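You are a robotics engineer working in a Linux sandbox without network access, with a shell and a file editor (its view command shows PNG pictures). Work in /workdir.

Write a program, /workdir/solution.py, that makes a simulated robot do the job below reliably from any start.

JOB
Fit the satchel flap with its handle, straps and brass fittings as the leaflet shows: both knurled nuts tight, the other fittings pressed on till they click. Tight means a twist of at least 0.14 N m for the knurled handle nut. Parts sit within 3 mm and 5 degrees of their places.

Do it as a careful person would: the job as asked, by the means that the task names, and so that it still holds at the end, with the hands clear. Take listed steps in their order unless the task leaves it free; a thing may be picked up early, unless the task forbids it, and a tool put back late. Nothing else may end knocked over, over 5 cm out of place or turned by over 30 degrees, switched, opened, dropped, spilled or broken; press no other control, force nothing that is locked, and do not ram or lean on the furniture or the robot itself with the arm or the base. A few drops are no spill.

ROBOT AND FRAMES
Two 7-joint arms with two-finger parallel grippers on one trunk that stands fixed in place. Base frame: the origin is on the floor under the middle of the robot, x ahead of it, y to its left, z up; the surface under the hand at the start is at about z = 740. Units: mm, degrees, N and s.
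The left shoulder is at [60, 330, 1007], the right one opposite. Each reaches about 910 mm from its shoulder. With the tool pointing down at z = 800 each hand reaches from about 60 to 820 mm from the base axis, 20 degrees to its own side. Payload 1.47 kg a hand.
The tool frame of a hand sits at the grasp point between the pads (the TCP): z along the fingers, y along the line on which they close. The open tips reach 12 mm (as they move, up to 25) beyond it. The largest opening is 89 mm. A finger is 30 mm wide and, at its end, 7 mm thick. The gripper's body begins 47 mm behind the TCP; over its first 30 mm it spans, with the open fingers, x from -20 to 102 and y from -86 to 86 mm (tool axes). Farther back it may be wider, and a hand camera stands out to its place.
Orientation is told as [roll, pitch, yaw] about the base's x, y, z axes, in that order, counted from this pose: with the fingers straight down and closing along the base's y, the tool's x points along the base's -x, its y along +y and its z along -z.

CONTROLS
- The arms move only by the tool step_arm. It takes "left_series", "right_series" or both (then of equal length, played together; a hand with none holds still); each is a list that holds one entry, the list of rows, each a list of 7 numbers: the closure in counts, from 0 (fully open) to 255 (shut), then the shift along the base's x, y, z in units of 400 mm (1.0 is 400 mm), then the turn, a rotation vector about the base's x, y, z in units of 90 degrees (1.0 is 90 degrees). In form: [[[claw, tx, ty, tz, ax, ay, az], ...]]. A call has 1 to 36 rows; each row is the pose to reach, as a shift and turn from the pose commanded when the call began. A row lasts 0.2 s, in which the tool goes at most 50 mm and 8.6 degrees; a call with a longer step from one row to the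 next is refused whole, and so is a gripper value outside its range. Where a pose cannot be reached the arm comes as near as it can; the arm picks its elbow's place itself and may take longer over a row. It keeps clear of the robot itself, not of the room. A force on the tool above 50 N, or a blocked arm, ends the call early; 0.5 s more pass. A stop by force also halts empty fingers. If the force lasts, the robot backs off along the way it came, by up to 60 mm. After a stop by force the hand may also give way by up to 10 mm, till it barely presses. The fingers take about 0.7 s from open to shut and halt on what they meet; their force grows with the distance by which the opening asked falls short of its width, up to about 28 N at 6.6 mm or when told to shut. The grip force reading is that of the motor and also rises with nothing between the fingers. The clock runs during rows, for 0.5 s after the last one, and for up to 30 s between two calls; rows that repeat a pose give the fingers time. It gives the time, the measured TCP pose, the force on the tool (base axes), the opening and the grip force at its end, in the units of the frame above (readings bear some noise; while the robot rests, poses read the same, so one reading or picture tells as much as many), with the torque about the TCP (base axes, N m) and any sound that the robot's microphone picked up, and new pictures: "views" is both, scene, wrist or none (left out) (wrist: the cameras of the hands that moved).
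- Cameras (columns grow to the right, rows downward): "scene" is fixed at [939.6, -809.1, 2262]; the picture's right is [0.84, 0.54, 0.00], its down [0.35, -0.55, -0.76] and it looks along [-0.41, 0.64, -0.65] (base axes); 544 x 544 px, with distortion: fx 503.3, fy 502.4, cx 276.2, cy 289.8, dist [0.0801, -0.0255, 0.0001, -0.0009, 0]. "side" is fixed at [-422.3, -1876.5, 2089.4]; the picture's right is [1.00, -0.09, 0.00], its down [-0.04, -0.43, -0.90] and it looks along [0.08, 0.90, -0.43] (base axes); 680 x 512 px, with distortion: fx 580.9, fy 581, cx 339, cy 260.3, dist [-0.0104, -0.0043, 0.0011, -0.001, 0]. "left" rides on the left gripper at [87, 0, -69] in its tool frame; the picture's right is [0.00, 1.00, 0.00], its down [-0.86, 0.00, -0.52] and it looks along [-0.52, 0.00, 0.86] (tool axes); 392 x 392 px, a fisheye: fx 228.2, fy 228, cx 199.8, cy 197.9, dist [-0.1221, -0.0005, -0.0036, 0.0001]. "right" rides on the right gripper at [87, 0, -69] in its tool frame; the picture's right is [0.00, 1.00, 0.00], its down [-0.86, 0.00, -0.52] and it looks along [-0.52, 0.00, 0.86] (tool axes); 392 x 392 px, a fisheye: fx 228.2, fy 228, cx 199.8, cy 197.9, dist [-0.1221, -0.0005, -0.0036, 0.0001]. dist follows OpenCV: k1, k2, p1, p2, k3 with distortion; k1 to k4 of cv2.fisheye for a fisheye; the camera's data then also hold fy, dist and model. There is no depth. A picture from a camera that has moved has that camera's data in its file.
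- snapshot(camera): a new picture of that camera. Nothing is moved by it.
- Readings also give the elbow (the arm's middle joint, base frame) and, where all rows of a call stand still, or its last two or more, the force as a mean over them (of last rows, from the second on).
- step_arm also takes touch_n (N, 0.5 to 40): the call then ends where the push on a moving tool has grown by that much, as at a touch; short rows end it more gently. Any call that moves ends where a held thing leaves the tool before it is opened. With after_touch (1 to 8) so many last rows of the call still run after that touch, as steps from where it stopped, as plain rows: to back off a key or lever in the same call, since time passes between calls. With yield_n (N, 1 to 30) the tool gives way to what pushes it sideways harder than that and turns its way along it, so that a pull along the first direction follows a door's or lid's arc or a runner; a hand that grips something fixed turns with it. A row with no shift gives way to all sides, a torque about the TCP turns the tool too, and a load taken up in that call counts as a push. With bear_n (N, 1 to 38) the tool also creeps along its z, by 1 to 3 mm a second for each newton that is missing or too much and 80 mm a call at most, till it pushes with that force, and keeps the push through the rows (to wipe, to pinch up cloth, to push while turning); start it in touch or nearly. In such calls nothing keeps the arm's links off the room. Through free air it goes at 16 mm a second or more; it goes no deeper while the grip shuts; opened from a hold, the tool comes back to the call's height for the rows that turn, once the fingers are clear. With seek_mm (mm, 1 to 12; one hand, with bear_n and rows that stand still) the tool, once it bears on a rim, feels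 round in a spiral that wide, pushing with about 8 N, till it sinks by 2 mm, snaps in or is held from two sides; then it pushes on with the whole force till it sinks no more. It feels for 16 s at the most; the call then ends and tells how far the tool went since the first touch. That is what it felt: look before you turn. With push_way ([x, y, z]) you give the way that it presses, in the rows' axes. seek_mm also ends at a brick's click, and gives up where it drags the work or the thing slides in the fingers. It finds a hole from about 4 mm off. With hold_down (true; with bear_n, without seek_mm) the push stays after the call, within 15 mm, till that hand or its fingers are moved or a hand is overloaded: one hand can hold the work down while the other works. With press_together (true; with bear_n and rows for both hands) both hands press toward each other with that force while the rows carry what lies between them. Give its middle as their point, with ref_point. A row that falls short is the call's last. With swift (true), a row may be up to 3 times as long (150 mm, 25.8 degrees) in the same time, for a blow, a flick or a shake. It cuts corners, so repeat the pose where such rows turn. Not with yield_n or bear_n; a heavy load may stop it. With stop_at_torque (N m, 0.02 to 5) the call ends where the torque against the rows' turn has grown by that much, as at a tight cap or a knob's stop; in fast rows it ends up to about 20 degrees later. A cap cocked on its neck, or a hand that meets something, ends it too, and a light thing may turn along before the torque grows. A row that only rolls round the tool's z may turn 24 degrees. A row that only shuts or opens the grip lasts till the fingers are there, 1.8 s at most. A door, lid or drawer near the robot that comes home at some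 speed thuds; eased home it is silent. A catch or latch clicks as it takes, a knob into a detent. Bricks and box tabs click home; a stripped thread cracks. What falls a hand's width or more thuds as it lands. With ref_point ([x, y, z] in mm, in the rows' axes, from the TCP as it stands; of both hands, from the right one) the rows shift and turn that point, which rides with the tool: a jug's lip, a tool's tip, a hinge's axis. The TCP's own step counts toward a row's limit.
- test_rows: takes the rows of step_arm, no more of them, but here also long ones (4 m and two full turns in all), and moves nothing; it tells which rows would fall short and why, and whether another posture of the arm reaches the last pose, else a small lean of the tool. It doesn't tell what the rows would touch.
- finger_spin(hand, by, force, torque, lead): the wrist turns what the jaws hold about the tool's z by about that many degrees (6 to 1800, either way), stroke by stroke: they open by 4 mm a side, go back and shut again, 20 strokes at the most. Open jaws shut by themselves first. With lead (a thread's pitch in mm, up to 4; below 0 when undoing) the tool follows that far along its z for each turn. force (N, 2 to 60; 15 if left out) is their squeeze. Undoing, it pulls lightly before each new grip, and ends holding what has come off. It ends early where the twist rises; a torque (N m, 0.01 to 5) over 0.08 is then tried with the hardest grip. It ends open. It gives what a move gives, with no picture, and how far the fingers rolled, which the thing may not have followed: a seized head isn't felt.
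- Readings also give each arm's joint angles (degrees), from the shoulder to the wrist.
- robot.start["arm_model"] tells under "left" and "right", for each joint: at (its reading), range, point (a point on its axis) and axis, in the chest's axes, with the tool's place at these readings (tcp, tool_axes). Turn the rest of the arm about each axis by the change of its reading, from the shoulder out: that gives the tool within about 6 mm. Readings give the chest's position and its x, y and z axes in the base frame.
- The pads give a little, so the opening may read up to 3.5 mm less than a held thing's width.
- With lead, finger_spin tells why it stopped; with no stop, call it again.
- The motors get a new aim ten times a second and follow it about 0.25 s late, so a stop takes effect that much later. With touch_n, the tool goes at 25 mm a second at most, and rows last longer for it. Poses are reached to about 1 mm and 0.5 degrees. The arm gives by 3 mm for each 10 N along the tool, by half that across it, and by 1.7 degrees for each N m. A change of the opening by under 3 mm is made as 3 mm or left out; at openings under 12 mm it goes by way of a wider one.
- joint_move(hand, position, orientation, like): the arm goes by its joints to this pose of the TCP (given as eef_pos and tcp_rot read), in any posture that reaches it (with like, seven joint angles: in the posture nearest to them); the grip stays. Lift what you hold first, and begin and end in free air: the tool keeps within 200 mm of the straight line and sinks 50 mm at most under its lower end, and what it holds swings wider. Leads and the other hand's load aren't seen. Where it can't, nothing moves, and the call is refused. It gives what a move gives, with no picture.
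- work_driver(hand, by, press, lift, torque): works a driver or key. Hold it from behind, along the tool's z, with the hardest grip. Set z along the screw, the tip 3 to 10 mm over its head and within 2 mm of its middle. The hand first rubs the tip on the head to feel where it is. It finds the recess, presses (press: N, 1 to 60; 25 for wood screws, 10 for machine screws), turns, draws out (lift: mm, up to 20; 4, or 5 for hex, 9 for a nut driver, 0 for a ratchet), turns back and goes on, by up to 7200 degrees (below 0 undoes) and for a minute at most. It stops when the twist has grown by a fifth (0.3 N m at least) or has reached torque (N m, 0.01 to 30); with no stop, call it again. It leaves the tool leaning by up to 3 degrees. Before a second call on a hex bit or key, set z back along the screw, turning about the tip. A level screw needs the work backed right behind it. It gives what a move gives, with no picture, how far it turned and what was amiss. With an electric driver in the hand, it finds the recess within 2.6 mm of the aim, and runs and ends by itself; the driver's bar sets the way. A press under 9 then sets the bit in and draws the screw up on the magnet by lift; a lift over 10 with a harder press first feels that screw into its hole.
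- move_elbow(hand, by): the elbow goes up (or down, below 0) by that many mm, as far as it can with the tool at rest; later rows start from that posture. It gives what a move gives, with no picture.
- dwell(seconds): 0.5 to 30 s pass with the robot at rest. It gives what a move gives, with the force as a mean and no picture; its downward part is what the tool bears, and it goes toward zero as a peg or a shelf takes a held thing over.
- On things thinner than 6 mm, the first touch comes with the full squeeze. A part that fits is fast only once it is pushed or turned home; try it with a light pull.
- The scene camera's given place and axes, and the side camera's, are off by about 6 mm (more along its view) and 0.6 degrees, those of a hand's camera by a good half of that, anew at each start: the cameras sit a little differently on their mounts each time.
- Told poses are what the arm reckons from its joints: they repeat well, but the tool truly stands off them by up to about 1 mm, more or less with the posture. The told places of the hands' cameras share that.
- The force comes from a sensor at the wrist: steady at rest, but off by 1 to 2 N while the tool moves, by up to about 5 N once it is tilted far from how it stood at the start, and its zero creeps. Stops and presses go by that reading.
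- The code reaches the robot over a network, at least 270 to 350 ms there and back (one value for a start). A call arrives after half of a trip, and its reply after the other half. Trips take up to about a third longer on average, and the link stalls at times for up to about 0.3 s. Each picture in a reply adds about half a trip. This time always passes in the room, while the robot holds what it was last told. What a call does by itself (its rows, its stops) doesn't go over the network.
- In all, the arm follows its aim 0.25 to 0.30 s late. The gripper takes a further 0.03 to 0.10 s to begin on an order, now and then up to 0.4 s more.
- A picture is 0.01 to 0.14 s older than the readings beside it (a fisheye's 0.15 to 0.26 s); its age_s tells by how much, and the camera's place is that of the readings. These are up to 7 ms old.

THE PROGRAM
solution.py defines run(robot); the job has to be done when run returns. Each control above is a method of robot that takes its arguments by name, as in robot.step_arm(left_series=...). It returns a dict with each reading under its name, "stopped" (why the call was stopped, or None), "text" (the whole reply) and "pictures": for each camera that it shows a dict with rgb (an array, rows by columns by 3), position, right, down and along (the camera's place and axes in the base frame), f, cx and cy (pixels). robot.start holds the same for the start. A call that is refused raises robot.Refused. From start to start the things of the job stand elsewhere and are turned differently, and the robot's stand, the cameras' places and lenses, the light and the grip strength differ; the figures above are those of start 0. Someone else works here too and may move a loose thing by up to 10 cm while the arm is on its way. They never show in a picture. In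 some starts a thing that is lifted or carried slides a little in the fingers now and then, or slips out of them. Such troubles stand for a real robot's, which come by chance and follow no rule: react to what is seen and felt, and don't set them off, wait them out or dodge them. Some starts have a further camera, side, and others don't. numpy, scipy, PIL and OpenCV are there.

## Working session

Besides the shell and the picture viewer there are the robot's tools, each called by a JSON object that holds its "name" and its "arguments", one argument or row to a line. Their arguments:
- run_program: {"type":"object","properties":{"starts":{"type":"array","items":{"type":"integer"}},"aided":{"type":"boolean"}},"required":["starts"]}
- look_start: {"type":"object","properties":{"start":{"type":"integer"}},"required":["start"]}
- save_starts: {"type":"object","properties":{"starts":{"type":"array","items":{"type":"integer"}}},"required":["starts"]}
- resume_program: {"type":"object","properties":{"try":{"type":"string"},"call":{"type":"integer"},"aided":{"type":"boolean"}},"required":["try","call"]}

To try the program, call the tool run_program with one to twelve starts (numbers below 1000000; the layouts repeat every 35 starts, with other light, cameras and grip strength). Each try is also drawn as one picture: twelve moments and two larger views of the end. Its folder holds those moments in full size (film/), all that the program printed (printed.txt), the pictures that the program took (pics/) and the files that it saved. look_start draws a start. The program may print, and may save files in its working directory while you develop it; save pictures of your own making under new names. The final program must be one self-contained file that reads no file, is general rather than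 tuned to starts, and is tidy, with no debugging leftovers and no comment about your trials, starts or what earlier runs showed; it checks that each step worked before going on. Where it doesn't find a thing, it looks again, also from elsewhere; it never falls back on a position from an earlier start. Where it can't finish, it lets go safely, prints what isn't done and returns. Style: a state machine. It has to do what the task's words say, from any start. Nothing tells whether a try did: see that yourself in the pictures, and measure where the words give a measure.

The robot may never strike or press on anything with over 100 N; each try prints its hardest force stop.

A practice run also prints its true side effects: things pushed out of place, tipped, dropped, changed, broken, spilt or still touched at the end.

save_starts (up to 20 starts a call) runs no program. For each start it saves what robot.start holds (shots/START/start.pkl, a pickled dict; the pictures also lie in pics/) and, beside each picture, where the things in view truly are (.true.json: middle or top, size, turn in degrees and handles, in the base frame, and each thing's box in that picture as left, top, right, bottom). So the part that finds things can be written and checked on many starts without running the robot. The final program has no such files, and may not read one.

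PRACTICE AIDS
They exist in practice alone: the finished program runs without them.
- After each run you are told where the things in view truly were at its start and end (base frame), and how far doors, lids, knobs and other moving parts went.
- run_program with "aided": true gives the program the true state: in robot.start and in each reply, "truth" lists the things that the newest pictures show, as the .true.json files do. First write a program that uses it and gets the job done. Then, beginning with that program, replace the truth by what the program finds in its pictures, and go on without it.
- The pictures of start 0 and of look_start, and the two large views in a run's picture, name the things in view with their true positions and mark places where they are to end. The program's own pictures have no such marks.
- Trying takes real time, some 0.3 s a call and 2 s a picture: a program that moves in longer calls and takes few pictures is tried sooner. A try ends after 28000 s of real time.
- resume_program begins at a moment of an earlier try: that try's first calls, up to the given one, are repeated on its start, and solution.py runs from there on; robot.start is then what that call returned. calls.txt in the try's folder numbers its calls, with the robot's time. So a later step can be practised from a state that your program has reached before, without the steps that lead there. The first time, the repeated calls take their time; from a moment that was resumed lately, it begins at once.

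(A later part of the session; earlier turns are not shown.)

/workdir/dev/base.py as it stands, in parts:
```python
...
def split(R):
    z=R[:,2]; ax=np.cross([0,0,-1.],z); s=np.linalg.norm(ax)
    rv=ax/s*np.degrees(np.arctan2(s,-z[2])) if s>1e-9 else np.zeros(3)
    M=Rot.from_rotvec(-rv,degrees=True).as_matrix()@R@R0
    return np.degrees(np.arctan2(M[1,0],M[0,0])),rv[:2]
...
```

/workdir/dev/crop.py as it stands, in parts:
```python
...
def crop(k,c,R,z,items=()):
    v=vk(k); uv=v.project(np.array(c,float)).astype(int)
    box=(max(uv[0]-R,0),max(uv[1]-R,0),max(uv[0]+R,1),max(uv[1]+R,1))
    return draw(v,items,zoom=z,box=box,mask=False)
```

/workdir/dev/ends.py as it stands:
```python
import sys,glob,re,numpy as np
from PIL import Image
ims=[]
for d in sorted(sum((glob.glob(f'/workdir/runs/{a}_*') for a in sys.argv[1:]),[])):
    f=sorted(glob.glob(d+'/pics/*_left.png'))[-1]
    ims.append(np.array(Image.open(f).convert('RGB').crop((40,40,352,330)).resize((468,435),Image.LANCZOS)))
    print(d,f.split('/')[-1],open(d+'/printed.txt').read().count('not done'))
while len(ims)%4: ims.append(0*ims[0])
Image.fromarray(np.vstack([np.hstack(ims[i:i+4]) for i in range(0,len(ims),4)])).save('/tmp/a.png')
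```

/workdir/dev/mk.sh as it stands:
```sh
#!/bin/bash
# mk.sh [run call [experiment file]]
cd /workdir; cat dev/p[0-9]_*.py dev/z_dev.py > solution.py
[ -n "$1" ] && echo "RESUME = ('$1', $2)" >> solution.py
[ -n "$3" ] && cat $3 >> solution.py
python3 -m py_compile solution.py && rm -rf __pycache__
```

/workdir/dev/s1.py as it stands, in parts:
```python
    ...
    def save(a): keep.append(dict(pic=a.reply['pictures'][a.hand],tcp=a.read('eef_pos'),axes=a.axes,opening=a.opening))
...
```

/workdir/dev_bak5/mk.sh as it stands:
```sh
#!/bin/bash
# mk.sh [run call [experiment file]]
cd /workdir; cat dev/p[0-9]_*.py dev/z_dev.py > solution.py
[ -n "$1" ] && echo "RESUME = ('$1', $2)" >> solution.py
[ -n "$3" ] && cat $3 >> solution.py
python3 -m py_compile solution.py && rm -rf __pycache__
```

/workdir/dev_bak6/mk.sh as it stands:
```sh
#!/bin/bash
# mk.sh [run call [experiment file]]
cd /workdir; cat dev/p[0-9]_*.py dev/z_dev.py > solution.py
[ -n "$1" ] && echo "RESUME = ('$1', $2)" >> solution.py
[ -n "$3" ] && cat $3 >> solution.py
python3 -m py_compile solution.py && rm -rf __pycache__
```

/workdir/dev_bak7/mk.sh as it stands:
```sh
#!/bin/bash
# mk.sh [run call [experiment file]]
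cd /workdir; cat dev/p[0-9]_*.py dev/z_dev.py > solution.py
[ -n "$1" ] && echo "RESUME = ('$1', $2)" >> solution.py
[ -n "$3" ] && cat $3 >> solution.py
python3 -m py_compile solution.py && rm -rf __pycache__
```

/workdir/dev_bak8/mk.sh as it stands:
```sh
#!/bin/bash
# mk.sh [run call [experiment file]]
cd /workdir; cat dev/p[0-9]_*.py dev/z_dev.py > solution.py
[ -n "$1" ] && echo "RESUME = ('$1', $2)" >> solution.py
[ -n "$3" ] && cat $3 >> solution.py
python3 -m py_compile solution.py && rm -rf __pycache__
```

View /tmp/a.png

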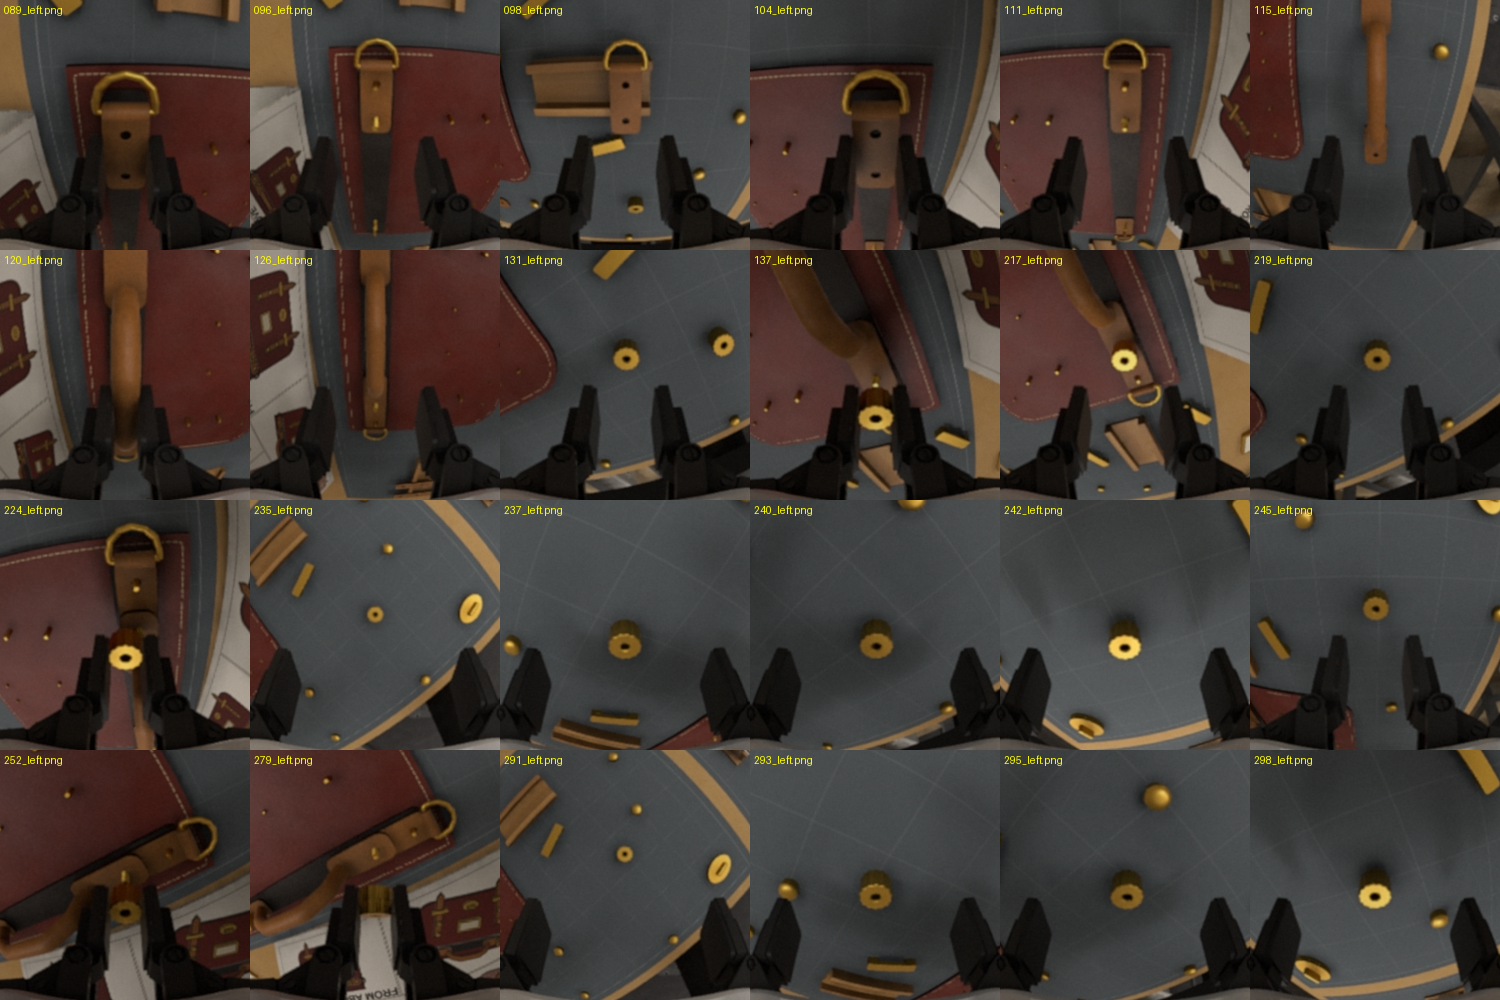

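{"name": "run_program", "arguments": {
  "starts": [24,25,26,27,28,29]
}}

```text
start 24: the program ran to its end; ended at 1285 s after 531 calls; force stops 0; side effects: none; picture: runs/056_start24/film.png
truly, at the start (base frame, mm): satchel flap middle [539.0, 239.0, 753.0], turned -87.0 degrees; handle bar middle [465.0, 469.0, 756.0], turned 1.0 degrees; pointed strap middle [465.0, 529.0, 756.0], turned -89.0 degrees; pointed strap middle [465.0, 589.0, 756.0], turned -89.0 degrees; ring tab middle [462.0, 35.0, 758.0], turned 10.0 degrees; ring tab middle [472.0, -24.0, 758.0], turned 10.0 degrees; rolled handle middle [374.0, 103.0, 765.0], turned 84.0 degrees; knurled handle nut middle [639.0, -21.0, 748.0], turned -168.0 degrees; strap keeper middle [701.0, 25.0, 744.0], turned -114.0 degrees; knurled handle nut middle [578.0, -76.0, 748.0], turned 75.0 degrees; strap keeper middle [304.0, -58.0, 744.0], turned 108.0 degrees; rivet cap middle [312.0, -246.0, 745.0], turned -110.0 degrees; rivet cap middle [597.0, 1.0, 745.0], turned 105.0 degrees; rivet cap middle [540.0, -74.0, 745.0], turned -48.0 degrees; rivet cap middle [413.0, -117.0, 745.0], turned 106.0 degrees; rivet cap middle [399.0, -177.0, 745.0], turned -112.0 degrees
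truly, at the end (base frame, mm): satchel flap middle [537.0, 237.0, 753.0], turned -88.0 degrees; handle bar middle [607.0, 239.0, 747.0], turned -88.0 degrees; pointed strap middle [481.0, 149.0, 747.0], turned -88.0 degrees; pointed strap middle [476.0, 320.0, 747.0], turned -88.0 degrees; ring tab middle [610.0, 124.0, 753.0], turned -88.0 degrees; ring tab middle [604.0, 352.0, 753.0], turned 92.0 degrees; rolled handle middle [607.0, 240.0, 778.0], turned 91.0 degrees; knurled handle nut middle [604.0, 325.0, 765.0], turned -66.0 degrees; strap keeper middle [463.0, 319.0, 750.0], turned 92.0 degrees; knurled handle nut middle [610.0, 153.0, 765.0], turned 161.0 degrees; strap keeper middle [468.0, 150.0, 749.0], turned 92.0 degrees; rivet cap middle [508.0, 151.0, 754.0], turned -80.0 degrees; rivet cap middle [503.0, 321.0, 754.0], turned 137.0 degrees; rivet cap middle [539.0, 322.0, 754.0], turned 73.0 degrees; rivet cap middle [603.0, 357.0, 758.0], turned -149.0 degrees; rivet cap middle [545.0, 152.0, 754.0], turned -127.0 degrees
align: the part slipped out of the fingers
pick: the fingers did not close on the strap keeper
align: the part slipped out of the fingers

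start 25: the program ran to its end; ended at 2796 s after 1077 calls; force stops 0; side effects: none; picture: runs/056_start25/film.png
truly, at the start (base frame, mm): satchel flap middle [638.0, 254.0, 753.0], turned 93.0 degrees; handle bar middle [555.0, 500.0, 756.0], turned 8.0 degrees; pointed strap middle [547.0, 560.0, 756.0], turned -82.0 degrees; pointed strap middle [538.0, 619.0, 756.0], turned -82.0 degrees; ring tab middle [697.0, 59.0, 758.0], turned -1.0 degrees; ring tab middle [696.0, -1.0, 758.0], turned -1.0 degrees; rolled handle middle [466.0, 258.0, 765.0], turned -103.0 degrees; knurled handle nut middle [477.0, 97.0, 748.0], turned -61.0 degrees; strap keeper middle [450.0, -112.0, 744.0], turned -7.0 degrees; knurled handle nut middle [680.0, -53.0, 748.0], turned 122.0 degrees; strap keeper middle [527.0, -98.0, 744.0], turned -63.0 degrees; rivet cap middle [480.0, -68.0, 745.0], turned -81.0 degrees; rivet cap middle [499.0, 41.0, 745.0], turned -8.0 degrees; rivet cap middle [461.0, -15.0, 745.0], turned -165.0 degrees; oval turn lock middle [574.0, -176.0, 749.0], turned -30.0 degrees; name card frame middle [761.0, -140.0, 744.0], turned 81.0 degrees
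truly, at the end (base frame, mm): satchel flap middle [641.0, 269.0, 753.0], turned 95.0 degrees; handle bar middle [571.0, 264.0, 747.0], turned 95.0 degrees; pointed strap middle [693.0, 359.0, 747.0], turned 95.0 degrees; pointed strap middle [706.0, 189.0, 747.0], turned 95.0 degrees; ring tab middle [562.0, 377.0, 753.0], turned 95.0 degrees; ring tab middle [579.0, 150.0, 753.0], turned -85.0 degrees; rolled handle middle [571.0, 264.0, 778.0], turned 95.0 degrees; strap keeper middle [706.0, 359.0, 750.0], turned -85.0 degrees; knurled handle nut middle [578.0, 178.0, 765.0], turned -150.0 degrees; strap keeper middle [719.0, 190.0, 750.0], turned -85.0 degrees; rivet cap middle [629.0, 353.0, 754.0], turned -29.0 degrees; rivet cap middle [642.0, 184.0, 754.0], turned 56.0 degrees; rivet cap middle [679.0, 187.0, 754.0], turned -16.0 degrees; rivet cap middle [562.0, 381.0, 758.0], turned 71.0 degrees; rivet cap middle [666.0, 356.0, 754.0], turned -67.0 degrees; rivet cap middle [580.0, 146.0, 758.0], turned -159.0 degrees
choose: no handle bar is to be seen
choose: no handle bar is to be seen
approach: the handle bar is not where it was
approach: the handle bar is not where it was
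approach: the handle bar is not where it was
approach: the handle bar is not where it was
approach: the handle bar is not where it was
approach: the handle bar is not where it was
pick: the fingers did not close on the handle bar
pick: the fingers did not close on the handle bar
approach: the ring tab does not stay where it is seen
pick: the fingers met something above the pointed strap
pick: the fingers met something above the pointed strap
pick: the fingers met something above the pointed strap
pick: the fingers met something above the pointed strap
approach: the pointed strap is not where it was
pick: the fingers met something above the pointed strap
pick: the fingers met something above the pointed strap
pick: the fingers met something above the pointed strap
approach: the pointed strap is not where it was
approach: the pointed strap is not where it was
approach: the pointed strap is not where it was
approach: the pointed strap is not where it was
seat: the name card frame does not go on its posts

start 26: the program ran to its end; ended at 1379 s after 590 calls; force stops 0; side effects: none; picture: runs/056_start26/film.png
truly, at the start (base frame, mm): satchel flap middle [587.0, 338.0, 753.0], turned -92.0 degrees; handle bar middle [480.0, 563.0, 756.0], turned 16.0 degrees; pointed strap middle [464.0, 621.0, 756.0], turned -74.0 degrees; pointed strap middle [447.0, 679.0, 756.0], turned -74.0 degrees; ring tab middle [646.0, 104.0, 758.0], turned 4.0 degrees; ring tab middle [650.0, 44.0, 758.0], turned 4.0 degrees; rolled handle middle [412.0, 319.0, 765.0], turned 97.0 degrees; knurled handle nut middle [566.0, 146.0, 748.0], turned -150.0 degrees; strap keeper middle [757.0, -74.0, 744.0], turned 1.0 degrees; knurled handle nut middle [374.0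, 14.0, 748.0], turned -102.0 degrees; strap keeper middle [602.0, 103.0, 744.0], turned -90.0 degrees; rivet cap middle [451.0, 157.0, 745.0], turned -72.0 degrees; rivet cap middle [450.0, 120.0, 745.0], turned 172.0 degrees; rivet cap middle [404.0, 462.0, 745.0], turned -137.0 degrees; rivet cap middle [483.0, -142.0, 745.0], turned 28.0 degrees; rivet cap middle [508.0, 114.0, 745.0], turned 166.0 degrees
truly, at the end (base frame, mm): satchel flap middle [591.0, 338.0, 753.0], turned -94.0 degrees; handle bar middle [661.0, 333.0, 747.0], turned 86.0 degrees; pointed strap middle [527.0, 257.0, 747.0], turned -94.0 degrees; pointed strap middle [539.0, 426.0, 747.0], turned -93.0 degrees; ring tab middle [653.0, 220.0, 753.0], turned -94.0 degrees; ring tab middle [670.0, 448.0, 753.0], turned 86.0 degrees; rolled handle middle [661.0, 334.0, 778.0], turned -94.0 degrees; knurled handle nut middle [667.0, 419.0, 765.0], turned -54.0 degrees; strap keeper middle [525.0, 428.0, 750.0], turned 86.0 degrees; knurled handle nut middle [655.0, 248.0, 765.0], turned 7.0 degrees; strap keeper middle [514.0, 258.0, 750.0], turned 86.0 degrees; rivet cap middle [669.0, 451.0, 758.0], turned -27.0 degrees; rivet cap middle [565.0, 425.0, 754.0], turned 33.0 degrees; rivet cap middle [590.0, 253.0, 754.0], turned -162.0 degrees; rivet cap middle [653.0, 216.0, 758.0], turned 22.0 degrees; rivet cap middle [602.0, 423.0, 754.0], turned 80.0 degrees
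align: the part slipped out of the fingers
pick: the fingers met something above the strap keeper
pick: the fingers did not close on the strap keeper
pick: the fingers did not close on the strap keeper
pick: the fingers did not close on the strap keeper
pick: the fingers met something above the strap keeper
pick: the fingers did not close on the strap keeper
set_down: the part slipped out of the fingers

start 27: the program ran to its end; ended at 1047 s after 451 calls; force stops 0; side effects: none; picture: runs/056_start27/film.png
truly, at the start (base frame, mm): satchel flap middle [593.0, 288.0, 753.0], turned -87.0 degrees; handle bar middle [522.0, 534.0, 756.0], turned -18.0 degrees; pointed strap middle [541.0, 591.0, 756.0], turned -108.0 degrees; pointed strap middle [559.0, 648.0, 756.0], turned -108.0 degrees; ring tab middle [649.0, 29.0, 758.0], turned 0.0 degrees; ring tab middle [648.0, -31.0, 758.0], turned 0.0 degrees; rolled handle middle [435.0, 279.0, 765.0], turned -94.0 degrees; knurled handle nut middle [621.0, 109.0, 748.0], turned 161.0 degrees; strap keeper middle [391.0, -175.0, 744.0], turned -9.0 degrees; knurled handle nut middle [621.0, -128.0, 748.0], turned -140.0 degrees; strap keeper middle [441.0, 136.0, 744.0], turned -95.0 degrees; rivet cap middle [430.0, 450.0, 745.0], turned 4.0 degrees; rivet cap middle [389.0, 147.0, 745.0], turned 23.0 degrees; rivet cap middle [362.0, 195.0, 745.0], turned -1.0 degrees; rivet cap middle [563.0, 48.0, 745.0], turned -90.0 degrees; rivet cap middle [452.0, -134.0, 745.0], turned 169.0 degrees
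truly, at the end (base frame, mm): satchel flap middle [594.0, 287.0, 753.0], turned -89.0 degrees; handle bar middle [664.0, 288.0, 747.0], turned -89.0 degrees; pointed strap middle [537.0, 200.0, 747.0], turned -89.0 degrees; pointed strap middle [535.0, 370.0, 747.0], turned -88.0 degrees; ring tab middle [666.0, 173.0, 753.0], turned -89.0 degrees; ring tab middle [663.0, 402.0, 753.0], turned 91.0 degrees; rolled handle middle [664.0, 288.0, 778.0], turned -89.0 degrees; knurled handle nut middle [665.0, 201.0, 765.0], turned -138.0 degrees; strap keeper middle [521.0, 370.0, 750.0], turned 91.0 degrees; knurled handle nut middle [663.0, 373.0, 765.0], turned -23.0 degrees; strap keeper middle [523.0, 200.0, 750.0], turned -89.0 degrees; rivet cap middle [600.0, 202.0, 754.0], turned -29.0 degrees; rivet cap middle [663.0, 405.0, 758.0], turned 55.0 degrees; rivet cap middle [666.0, 170.0, 758.0], turned 25.0 degrees; rivet cap middle [561.0, 371.0, 754.0], turned 141.0 degrees; rivet cap middle [563.0, 201.0, 754.0], turned -79.0 degrees

start 28: the program ran to its end; ended at 1202 s after 534 calls; force stops 0; side effects: none; picture: runs/056_start28/film.png
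truly, at the start (base frame, mm): satchel flap middle [657.0, 227.0, 753.0], turned -95.0 degrees; handle bar middle [612.0, 426.0, 756.0], turned -7.0 degrees; pointed strap middle [620.0, 486.0, 756.0], turned -97.0 degrees; pointed strap middle [627.0, 545.0, 756.0], turned -97.0 degrees; ring tab middle [669.0, 23.0, 758.0], turned 20.0 degrees; ring tab middle [689.0, -34.0, 758.0], turned 20.0 degrees; rolled handle middle [445.0, 257.0, 765.0], turned -87.0 degrees; knurled handle nut middle [396.0, 160.0, 748.0], turned -39.0 degrees; strap keeper middle [563.0, 16.0, 744.0], turned 19.0 degrees; knurled handle nut middle [716.0, -116.0, 748.0], turned -97.0 degrees; strap keeper middle [421.0, -109.0, 744.0], turned -176.0 degrees; rivet cap middle [516.0, 119.0, 745.0], turned -106.0 degrees; rivet cap middle [475.0, 38.0, 745.0], turned -6.0 degrees; rivet cap middle [507.0, 278.0, 745.0], turned 65.0 degrees; oval turn lock middle [854.0, -197.0, 749.0], turned 50.0 degrees; name card frame middle [639.0, -225.0, 744.0], turned 96.0 degrees
truly, at the end (base frame, mm): satchel flap middle [657.0, 226.0, 753.0], turned -95.0 degrees; handle bar middle [726.0, 220.0, 747.0], turned -95.0 degrees; pointed strap middle [590.0, 147.0, 747.0], turned -95.0 degrees; pointed strap middle [606.0, 316.0, 747.0], turned -95.0 degrees; ring tab middle [715.0, 106.0, 753.0], turned -95.0 degrees; ring tab middle [738.0, 333.0, 753.0], turned 85.0 degrees; rolled handle middle [726.0, 220.0, 778.0], turned -96.0 degrees; knurled handle nut middle [718.0, 134.0, 765.0], turned 47.0 degrees; strap keeper middle [593.0, 318.0, 750.0], turned 85.0 degrees; knurled handle nut middle [734.0, 305.0, 765.0], turned -2.0 degrees; strap keeper middle [577.0, 148.0, 750.0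], turned 85.0 degrees; rivet cap middle [737.0, 337.0, 758.0], turned -80.0 degrees; rivet cap middle [654.0, 141.0, 754.0], turned 4.0 degrees; rivet cap middle [715.0, 102.0, 758.0], turned -90.0 degrees; rivet cap middle [633.0, 314.0, 754.0], turned -164.0 degrees; rivet cap middle [617.0, 145.0, 754.0], turned -4.0 degrees
align: the part slipped out of the fingers
align: the part slipped out of the fingers
recover: the part slipped out of the fingers
align: the part slipped out of the fingers

start 29: the program ran to its end; ended at 1078 s after 466 calls; force stops 0; side effects: none; picture: runs/056_start29/film.png
truly, at the start (base frame, mm): satchel flap middle [670.0, 337.0, 753.0], turned -91.0 degrees; handle bar middle [638.0, 589.0, 756.0], turned 5.0 degrees; pointed strap middle [634.0, 649.0, 756.0], turned -85.0 degrees; pointed strap middle [628.0, 708.0, 756.0], turned -85.0 degrees; ring tab middle [721.0, 130.0, 758.0], turned 12.0 degrees; ring tab middle [733.0, 71.0, 758.0], turned 12.0 degrees; rolled handle middle [511.0, 188.0, 765.0], turned -90.0 degrees; knurled handle nut middle [808.0, -92.0, 748.0], turned -168.0 degrees; strap keeper middle [494.0, 40.0, 744.0], turned -171.0 degrees; knurled handle nut middle [529.0, -39.0, 748.0], turned 15.0 degrees; strap keeper middle [612.0, 138.0, 744.0], turned 45.0 degrees; rivet cap middle [447.0, -142.0, 745.0], turned 125.0 degrees; rivet cap middle [452.0, -31.0, 745.0], turned -33.0 degrees; rivet cap middle [461.0, -69.0, 745.0], turned 128.0 degrees; rivet cap middle [502.0, 385.0, 745.0], turned -133.0 degrees; oval turn lock middle [589.0, -101.0, 749.0], turned 132.0 degrees
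truly, at the end (base frame, mm): satchel flap middle [670.0, 336.0, 753.0], turned -91.0 degrees; handle bar middle [740.0, 334.0, 747.0], turned 89.0 degrees; pointed strap middle [611.0, 252.0, 747.0], turned -91.0 degrees; pointed strap middle [613.0, 421.0, 747.0], turned -90.0 degrees; ring tab middle [738.0, 220.0, 753.0], turned -91.0 degrees; ring tab middle [742.0, 449.0, 753.0], turned 89.0 degrees; rolled handle middle [740.0, 335.0, 778.0], turned 89.0 degrees; knurled handle nut middle [741.0, 421.0, 765.0], turned -43.0 degrees; strap keeper middle [597.0, 252.0, 750.0], turned 90.0 degrees; knurled handle nut middle [739.0, 249.0, 765.0], turned 124.0 degrees; strap keeper middle [599.0, 422.0, 750.0], turned 89.0 degrees; rivet cap middle [637.0, 251.0, 754.0], turned 168.0 degrees; rivet cap middle [742.0, 453.0, 758.0], turned 57.0 degrees; rivet cap middle [674.0, 251.0, 754.0], turned 171.0 degrees; rivet cap middle [676.0, 421.0, 754.0], turned 27.0 degrees; rivet cap middle [738.0, 217.0, 758.0], turned -160.0 degrees
```

```bash
cd /workdir; python3 dev/ends.py 056
```

```text
/workdir/runs/056_start24 584_left.png 0
/workdir/runs/056_start25 995_left.png 0
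/workdir/runs/056_start26 645_left.png 0
/workdir/runs/056_start27 499_left.png 0
/workdir/runs/056_start28 586_left.png 0
/workdir/runs/056_start29 515_left.png 0
```

View /tmp/a.png

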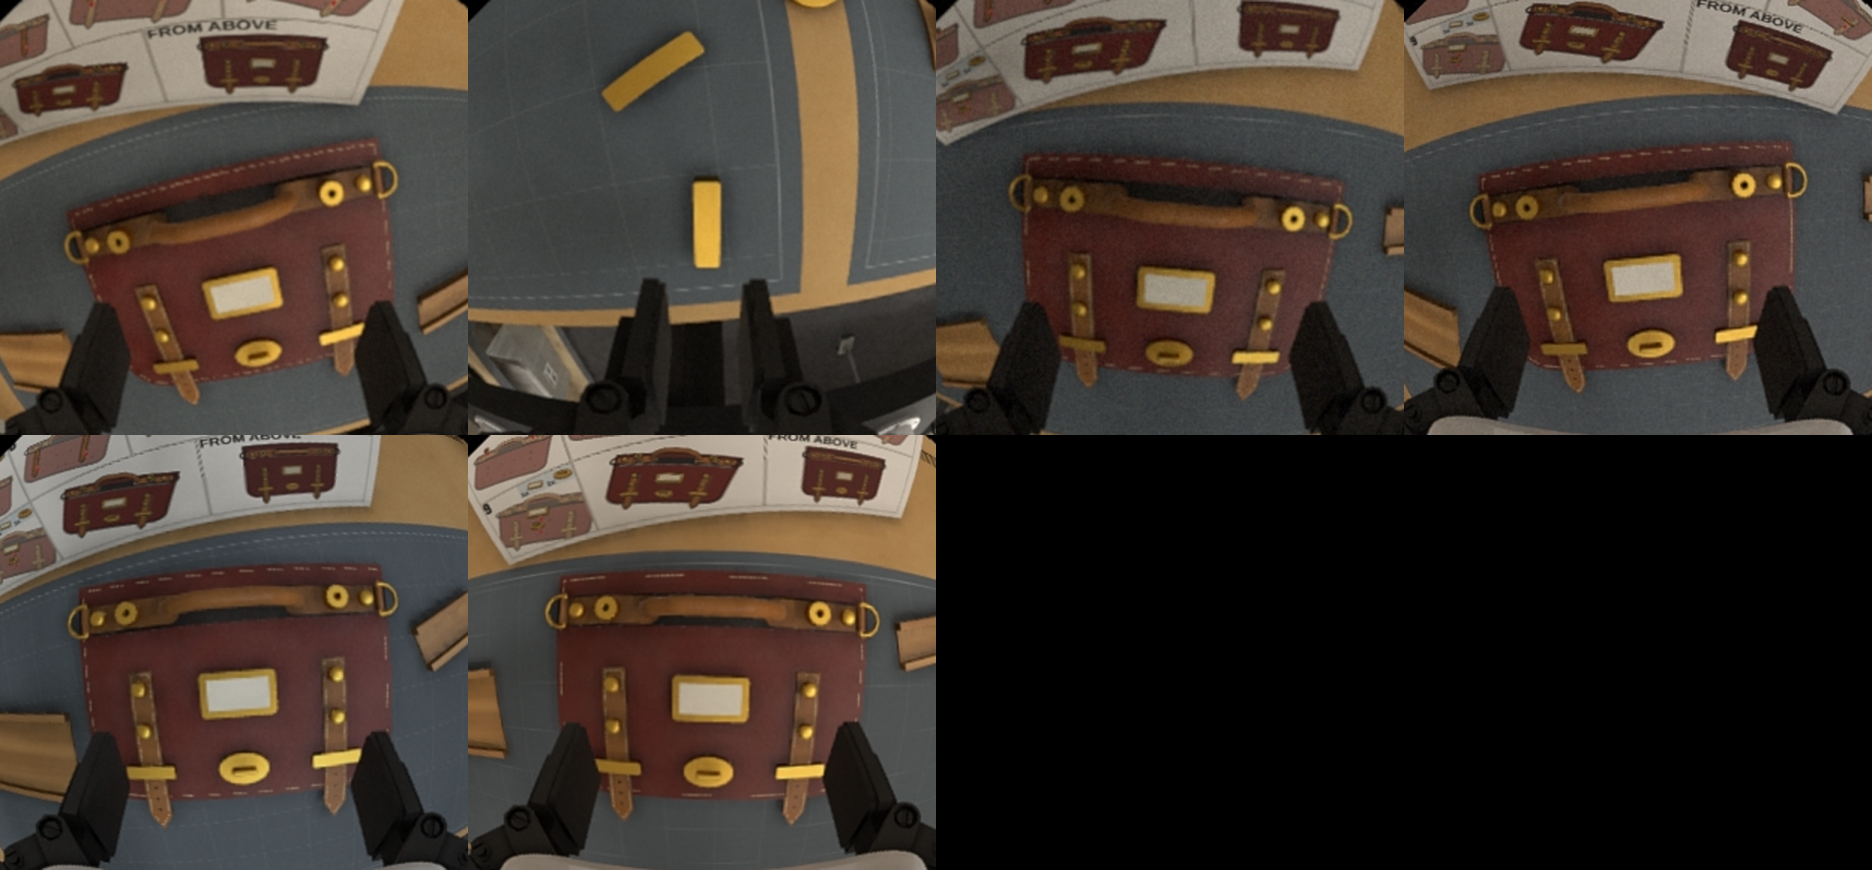

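```bash
cd /workdir; sed -i "s/sorted(glob.glob(d+'\/pics\/\*_left.png'))\[-1\]/max(glob.glob(d+'\/pics\/*_left.png'),key=lambda f:int(f.split('\/')[-1].split('_')[0]))/" dev/ends.py; cat > dev/sheet.py <<'E'
import sys,glob,numpy as np
from PIL import Image,ImageDraw
run,lo,hi=sys.argv[1],int(sys.argv[2]),int(sys.argv[3]); S=int(sys.argv[4]) if len(sys.argv)>4 else 300
num=lambda f:int(f.split('/')[-1].split('_')[0])
F=[f for f in sorted(glob.glob(f'/workdir/runs/{run}/pics/*t.png'),key=num) if lo<=num(f)<=hi]
n=1900//S; F=F[:n*(1500//S)]
ims=[]
for f in F:
    im=Image.open(f).convert('RGB').resize((S,S),Image.LANCZOS); ImageDraw.Draw(im).text((4,4),f.split('/')[-1],fill=(255,255,0)); ims.append(np.array(im))
while len(ims)%n: ims.append(0*ims[0])
Image.fromarray(np.vstack([np.hstack(ims[i:i+n]) for i in range(0,len(ims),n)])).save('/tmp/a.png')
E
python3 dev/ends.py 056 >/dev/null; python3 -c "
from PIL import Image
Image.open('/tmp/a.png').crop((468,0,936,435)).save('/tmp/b.png')"; python3 dev/sheet.py 056_start25 1 30 392;  cat > dev/x_list.py <<'E'

def experiment(j): pass
E
dev/mk.sh none 0 dev/x_list.py
```

```text
(no output)
```

View /tmp/a.png

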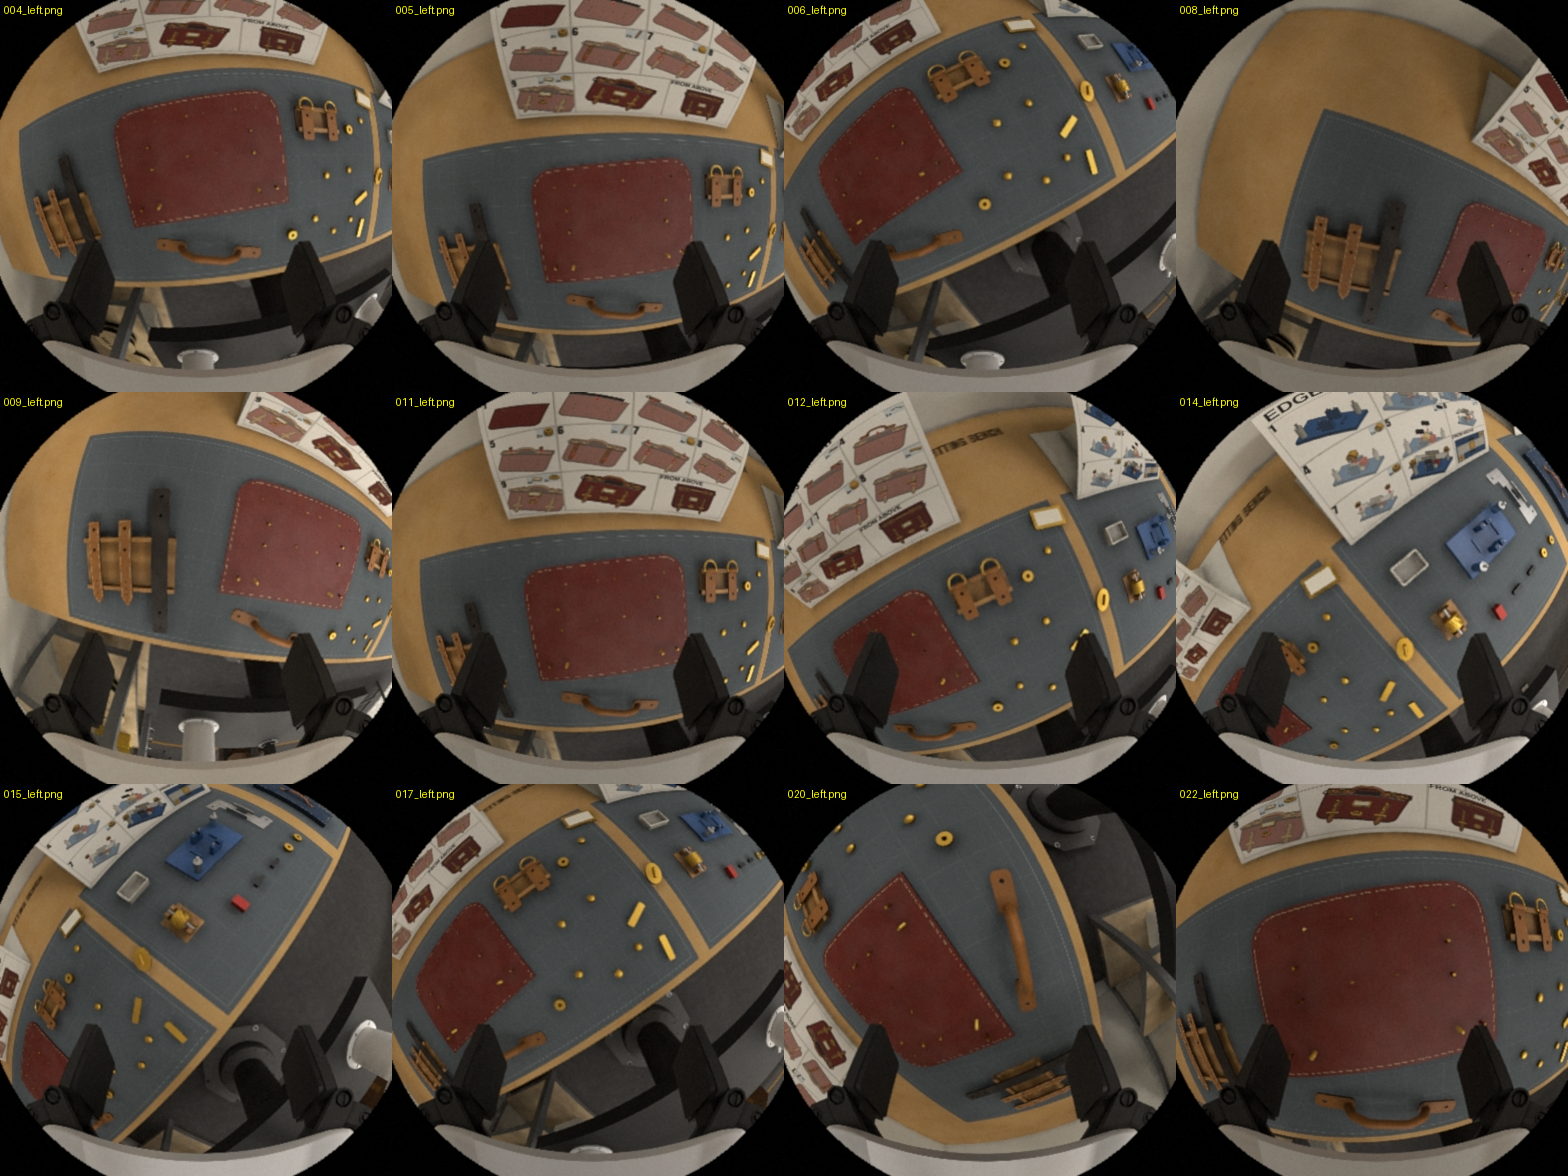

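View /tmp/b.png

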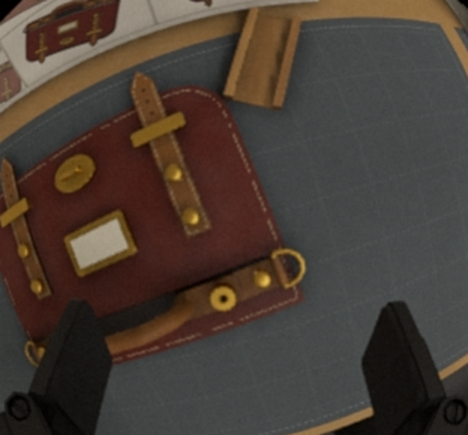

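{"name": "run_program", "arguments": {
  "starts": [25],
  "aided": true
}}

```text
start 25: the program ran to its end; ended at 69 s after 22 calls; force stops 0; side effects: none; picture: runs/057_start25/film.png
truly, at the start (base frame, mm): satchel flap middle [638.0, 254.0, 753.0], turned 93.0 degrees; handle bar middle [555.0, 500.0, 756.0], turned 8.0 degrees; pointed strap middle [547.0, 560.0, 756.0], turned -82.0 degrees; pointed strap middle [538.0, 619.0, 756.0], turned -82.0 degrees; ring tab middle [697.0, 59.0, 758.0], turned -1.0 degrees; ring tab middle [696.0, -1.0, 758.0], turned -1.0 degrees; rolled handle middle [466.0, 258.0, 765.0], turned -103.0 degrees; knurled handle nut middle [477.0, 97.0, 748.0], turned -61.0 degrees; strap keeper middle [450.0, -112.0, 744.0], turned -7.0 degrees; knurled handle nut middle [680.0, -53.0, 748.0], turned 122.0 degrees; strap keeper middle [527.0, -98.0, 744.0], turned -63.0 degrees; rivet cap middle [480.0, -68.0, 745.0], turned -81.0 degrees; rivet cap middle [499.0, 41.0, 745.0], turned -8.0 degrees; rivet cap middle [461.0, -15.0, 745.0], turned -165.0 degrees; oval turn lock middle [574.0, -176.0, 749.0], turned -30.0 degrees; name card frame middle [761.0, -140.0, 744.0], turned 81.0 degrees
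truly, at the end (base frame, mm): satchel flap middle [638.0, 254.0, 753.0], turned 93.0 degrees; handle bar middle [555.0, 500.0, 756.0], turned 8.0 degrees; pointed strap middle [547.0, 560.0, 756.0], turned -82.0 degrees; pointed strap middle [538.0, 619.0, 756.0], turned -82.0 degrees; ring tab middle [697.0, 59.0, 758.0], turned -1.0 degrees; ring tab middle [696.0, -1.0, 758.0], turned -1.0 degrees; rolled handle middle [466.0, 258.0, 765.0], turned -103.0 degrees; knurled handle nut middle [477.0, 97.0, 748.0], turned -61.0 degrees; strap keeper middle [450.0, -112.0, 744.0], turned -7.0 degrees; knurled handle nut middle [680.0, -53.0, 748.0], turned 122.0 degrees; strap keeper middle [527.0, -98.0, 744.0], turned -63.0 degrees; rivet cap middle [594.0, -52.0, 745.0], turned 30.0 degrees; rivet cap middle [705.0, -108.0, 745.0], turned -95.0 degrees; rivet cap middle [586.0, 15.0, 745.0], turned -105.0 degrees; oval turn lock middle [574.0, -176.0, 749.0], turned -30.0 degrees; name card frame middle [761.0, -140.0, 744.0], turned 81.0 degrees
```

```bash
cd /workdir; cut -c1-700 runs/057_start25/log.txt | grep -v "  view"; ls runs/056_start26/pics | grep png | sed 's/.png//' | tail -42 | tr '\n' ' '; python3 dev/sheet.py 056_start26 505 610 310
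```

```text
PREPARE call 0 t 0 real 0 
SURVEY call 2 t 8 real 9 
CALIBRATE call 14 t 46 real 76 
  mount [ 1.07  0.94 12.36  0.01  0.07 -0.28] [637.7 254.4 740.   93.3] 628
LIST_PARTS call 22 t 68 real 110 
  parts frame(763,-138,740):0.58 lock(574,-175,740):0.51 keeper(451,-111,740):0.61 keeper(528,-97,740):0.59 nut(477,97,740):0.72 nut(681,-51,740):0.66 cap(500,41,740):0.60 cap(587,16,740):0.60 cap(480,-68,740):0.59 cap(462,-14,740):0.58 cap(707,-107,740):0.57 cap(595,-51,740):0.57 [637.7 254.4 740.   93.3] [ 1.07  0.94 12.36  0.01  0.07 -0.28]
468_left 470_left 477_left 480_left 488_left 489_left 490_left 491_left 492_left 493_left 494_left 495_left 497_left 499_left 502_left 504_left 506_left 509_left 514_left 516_left 524_left 527_left 537_left 539_left 541_left 543_left 546_left 552_left 562_left 568_right 574_right 586_left 587_left 592_left 603_left 606_left 612_left 625_left 627_left 633_left 643_left 645_left 
```

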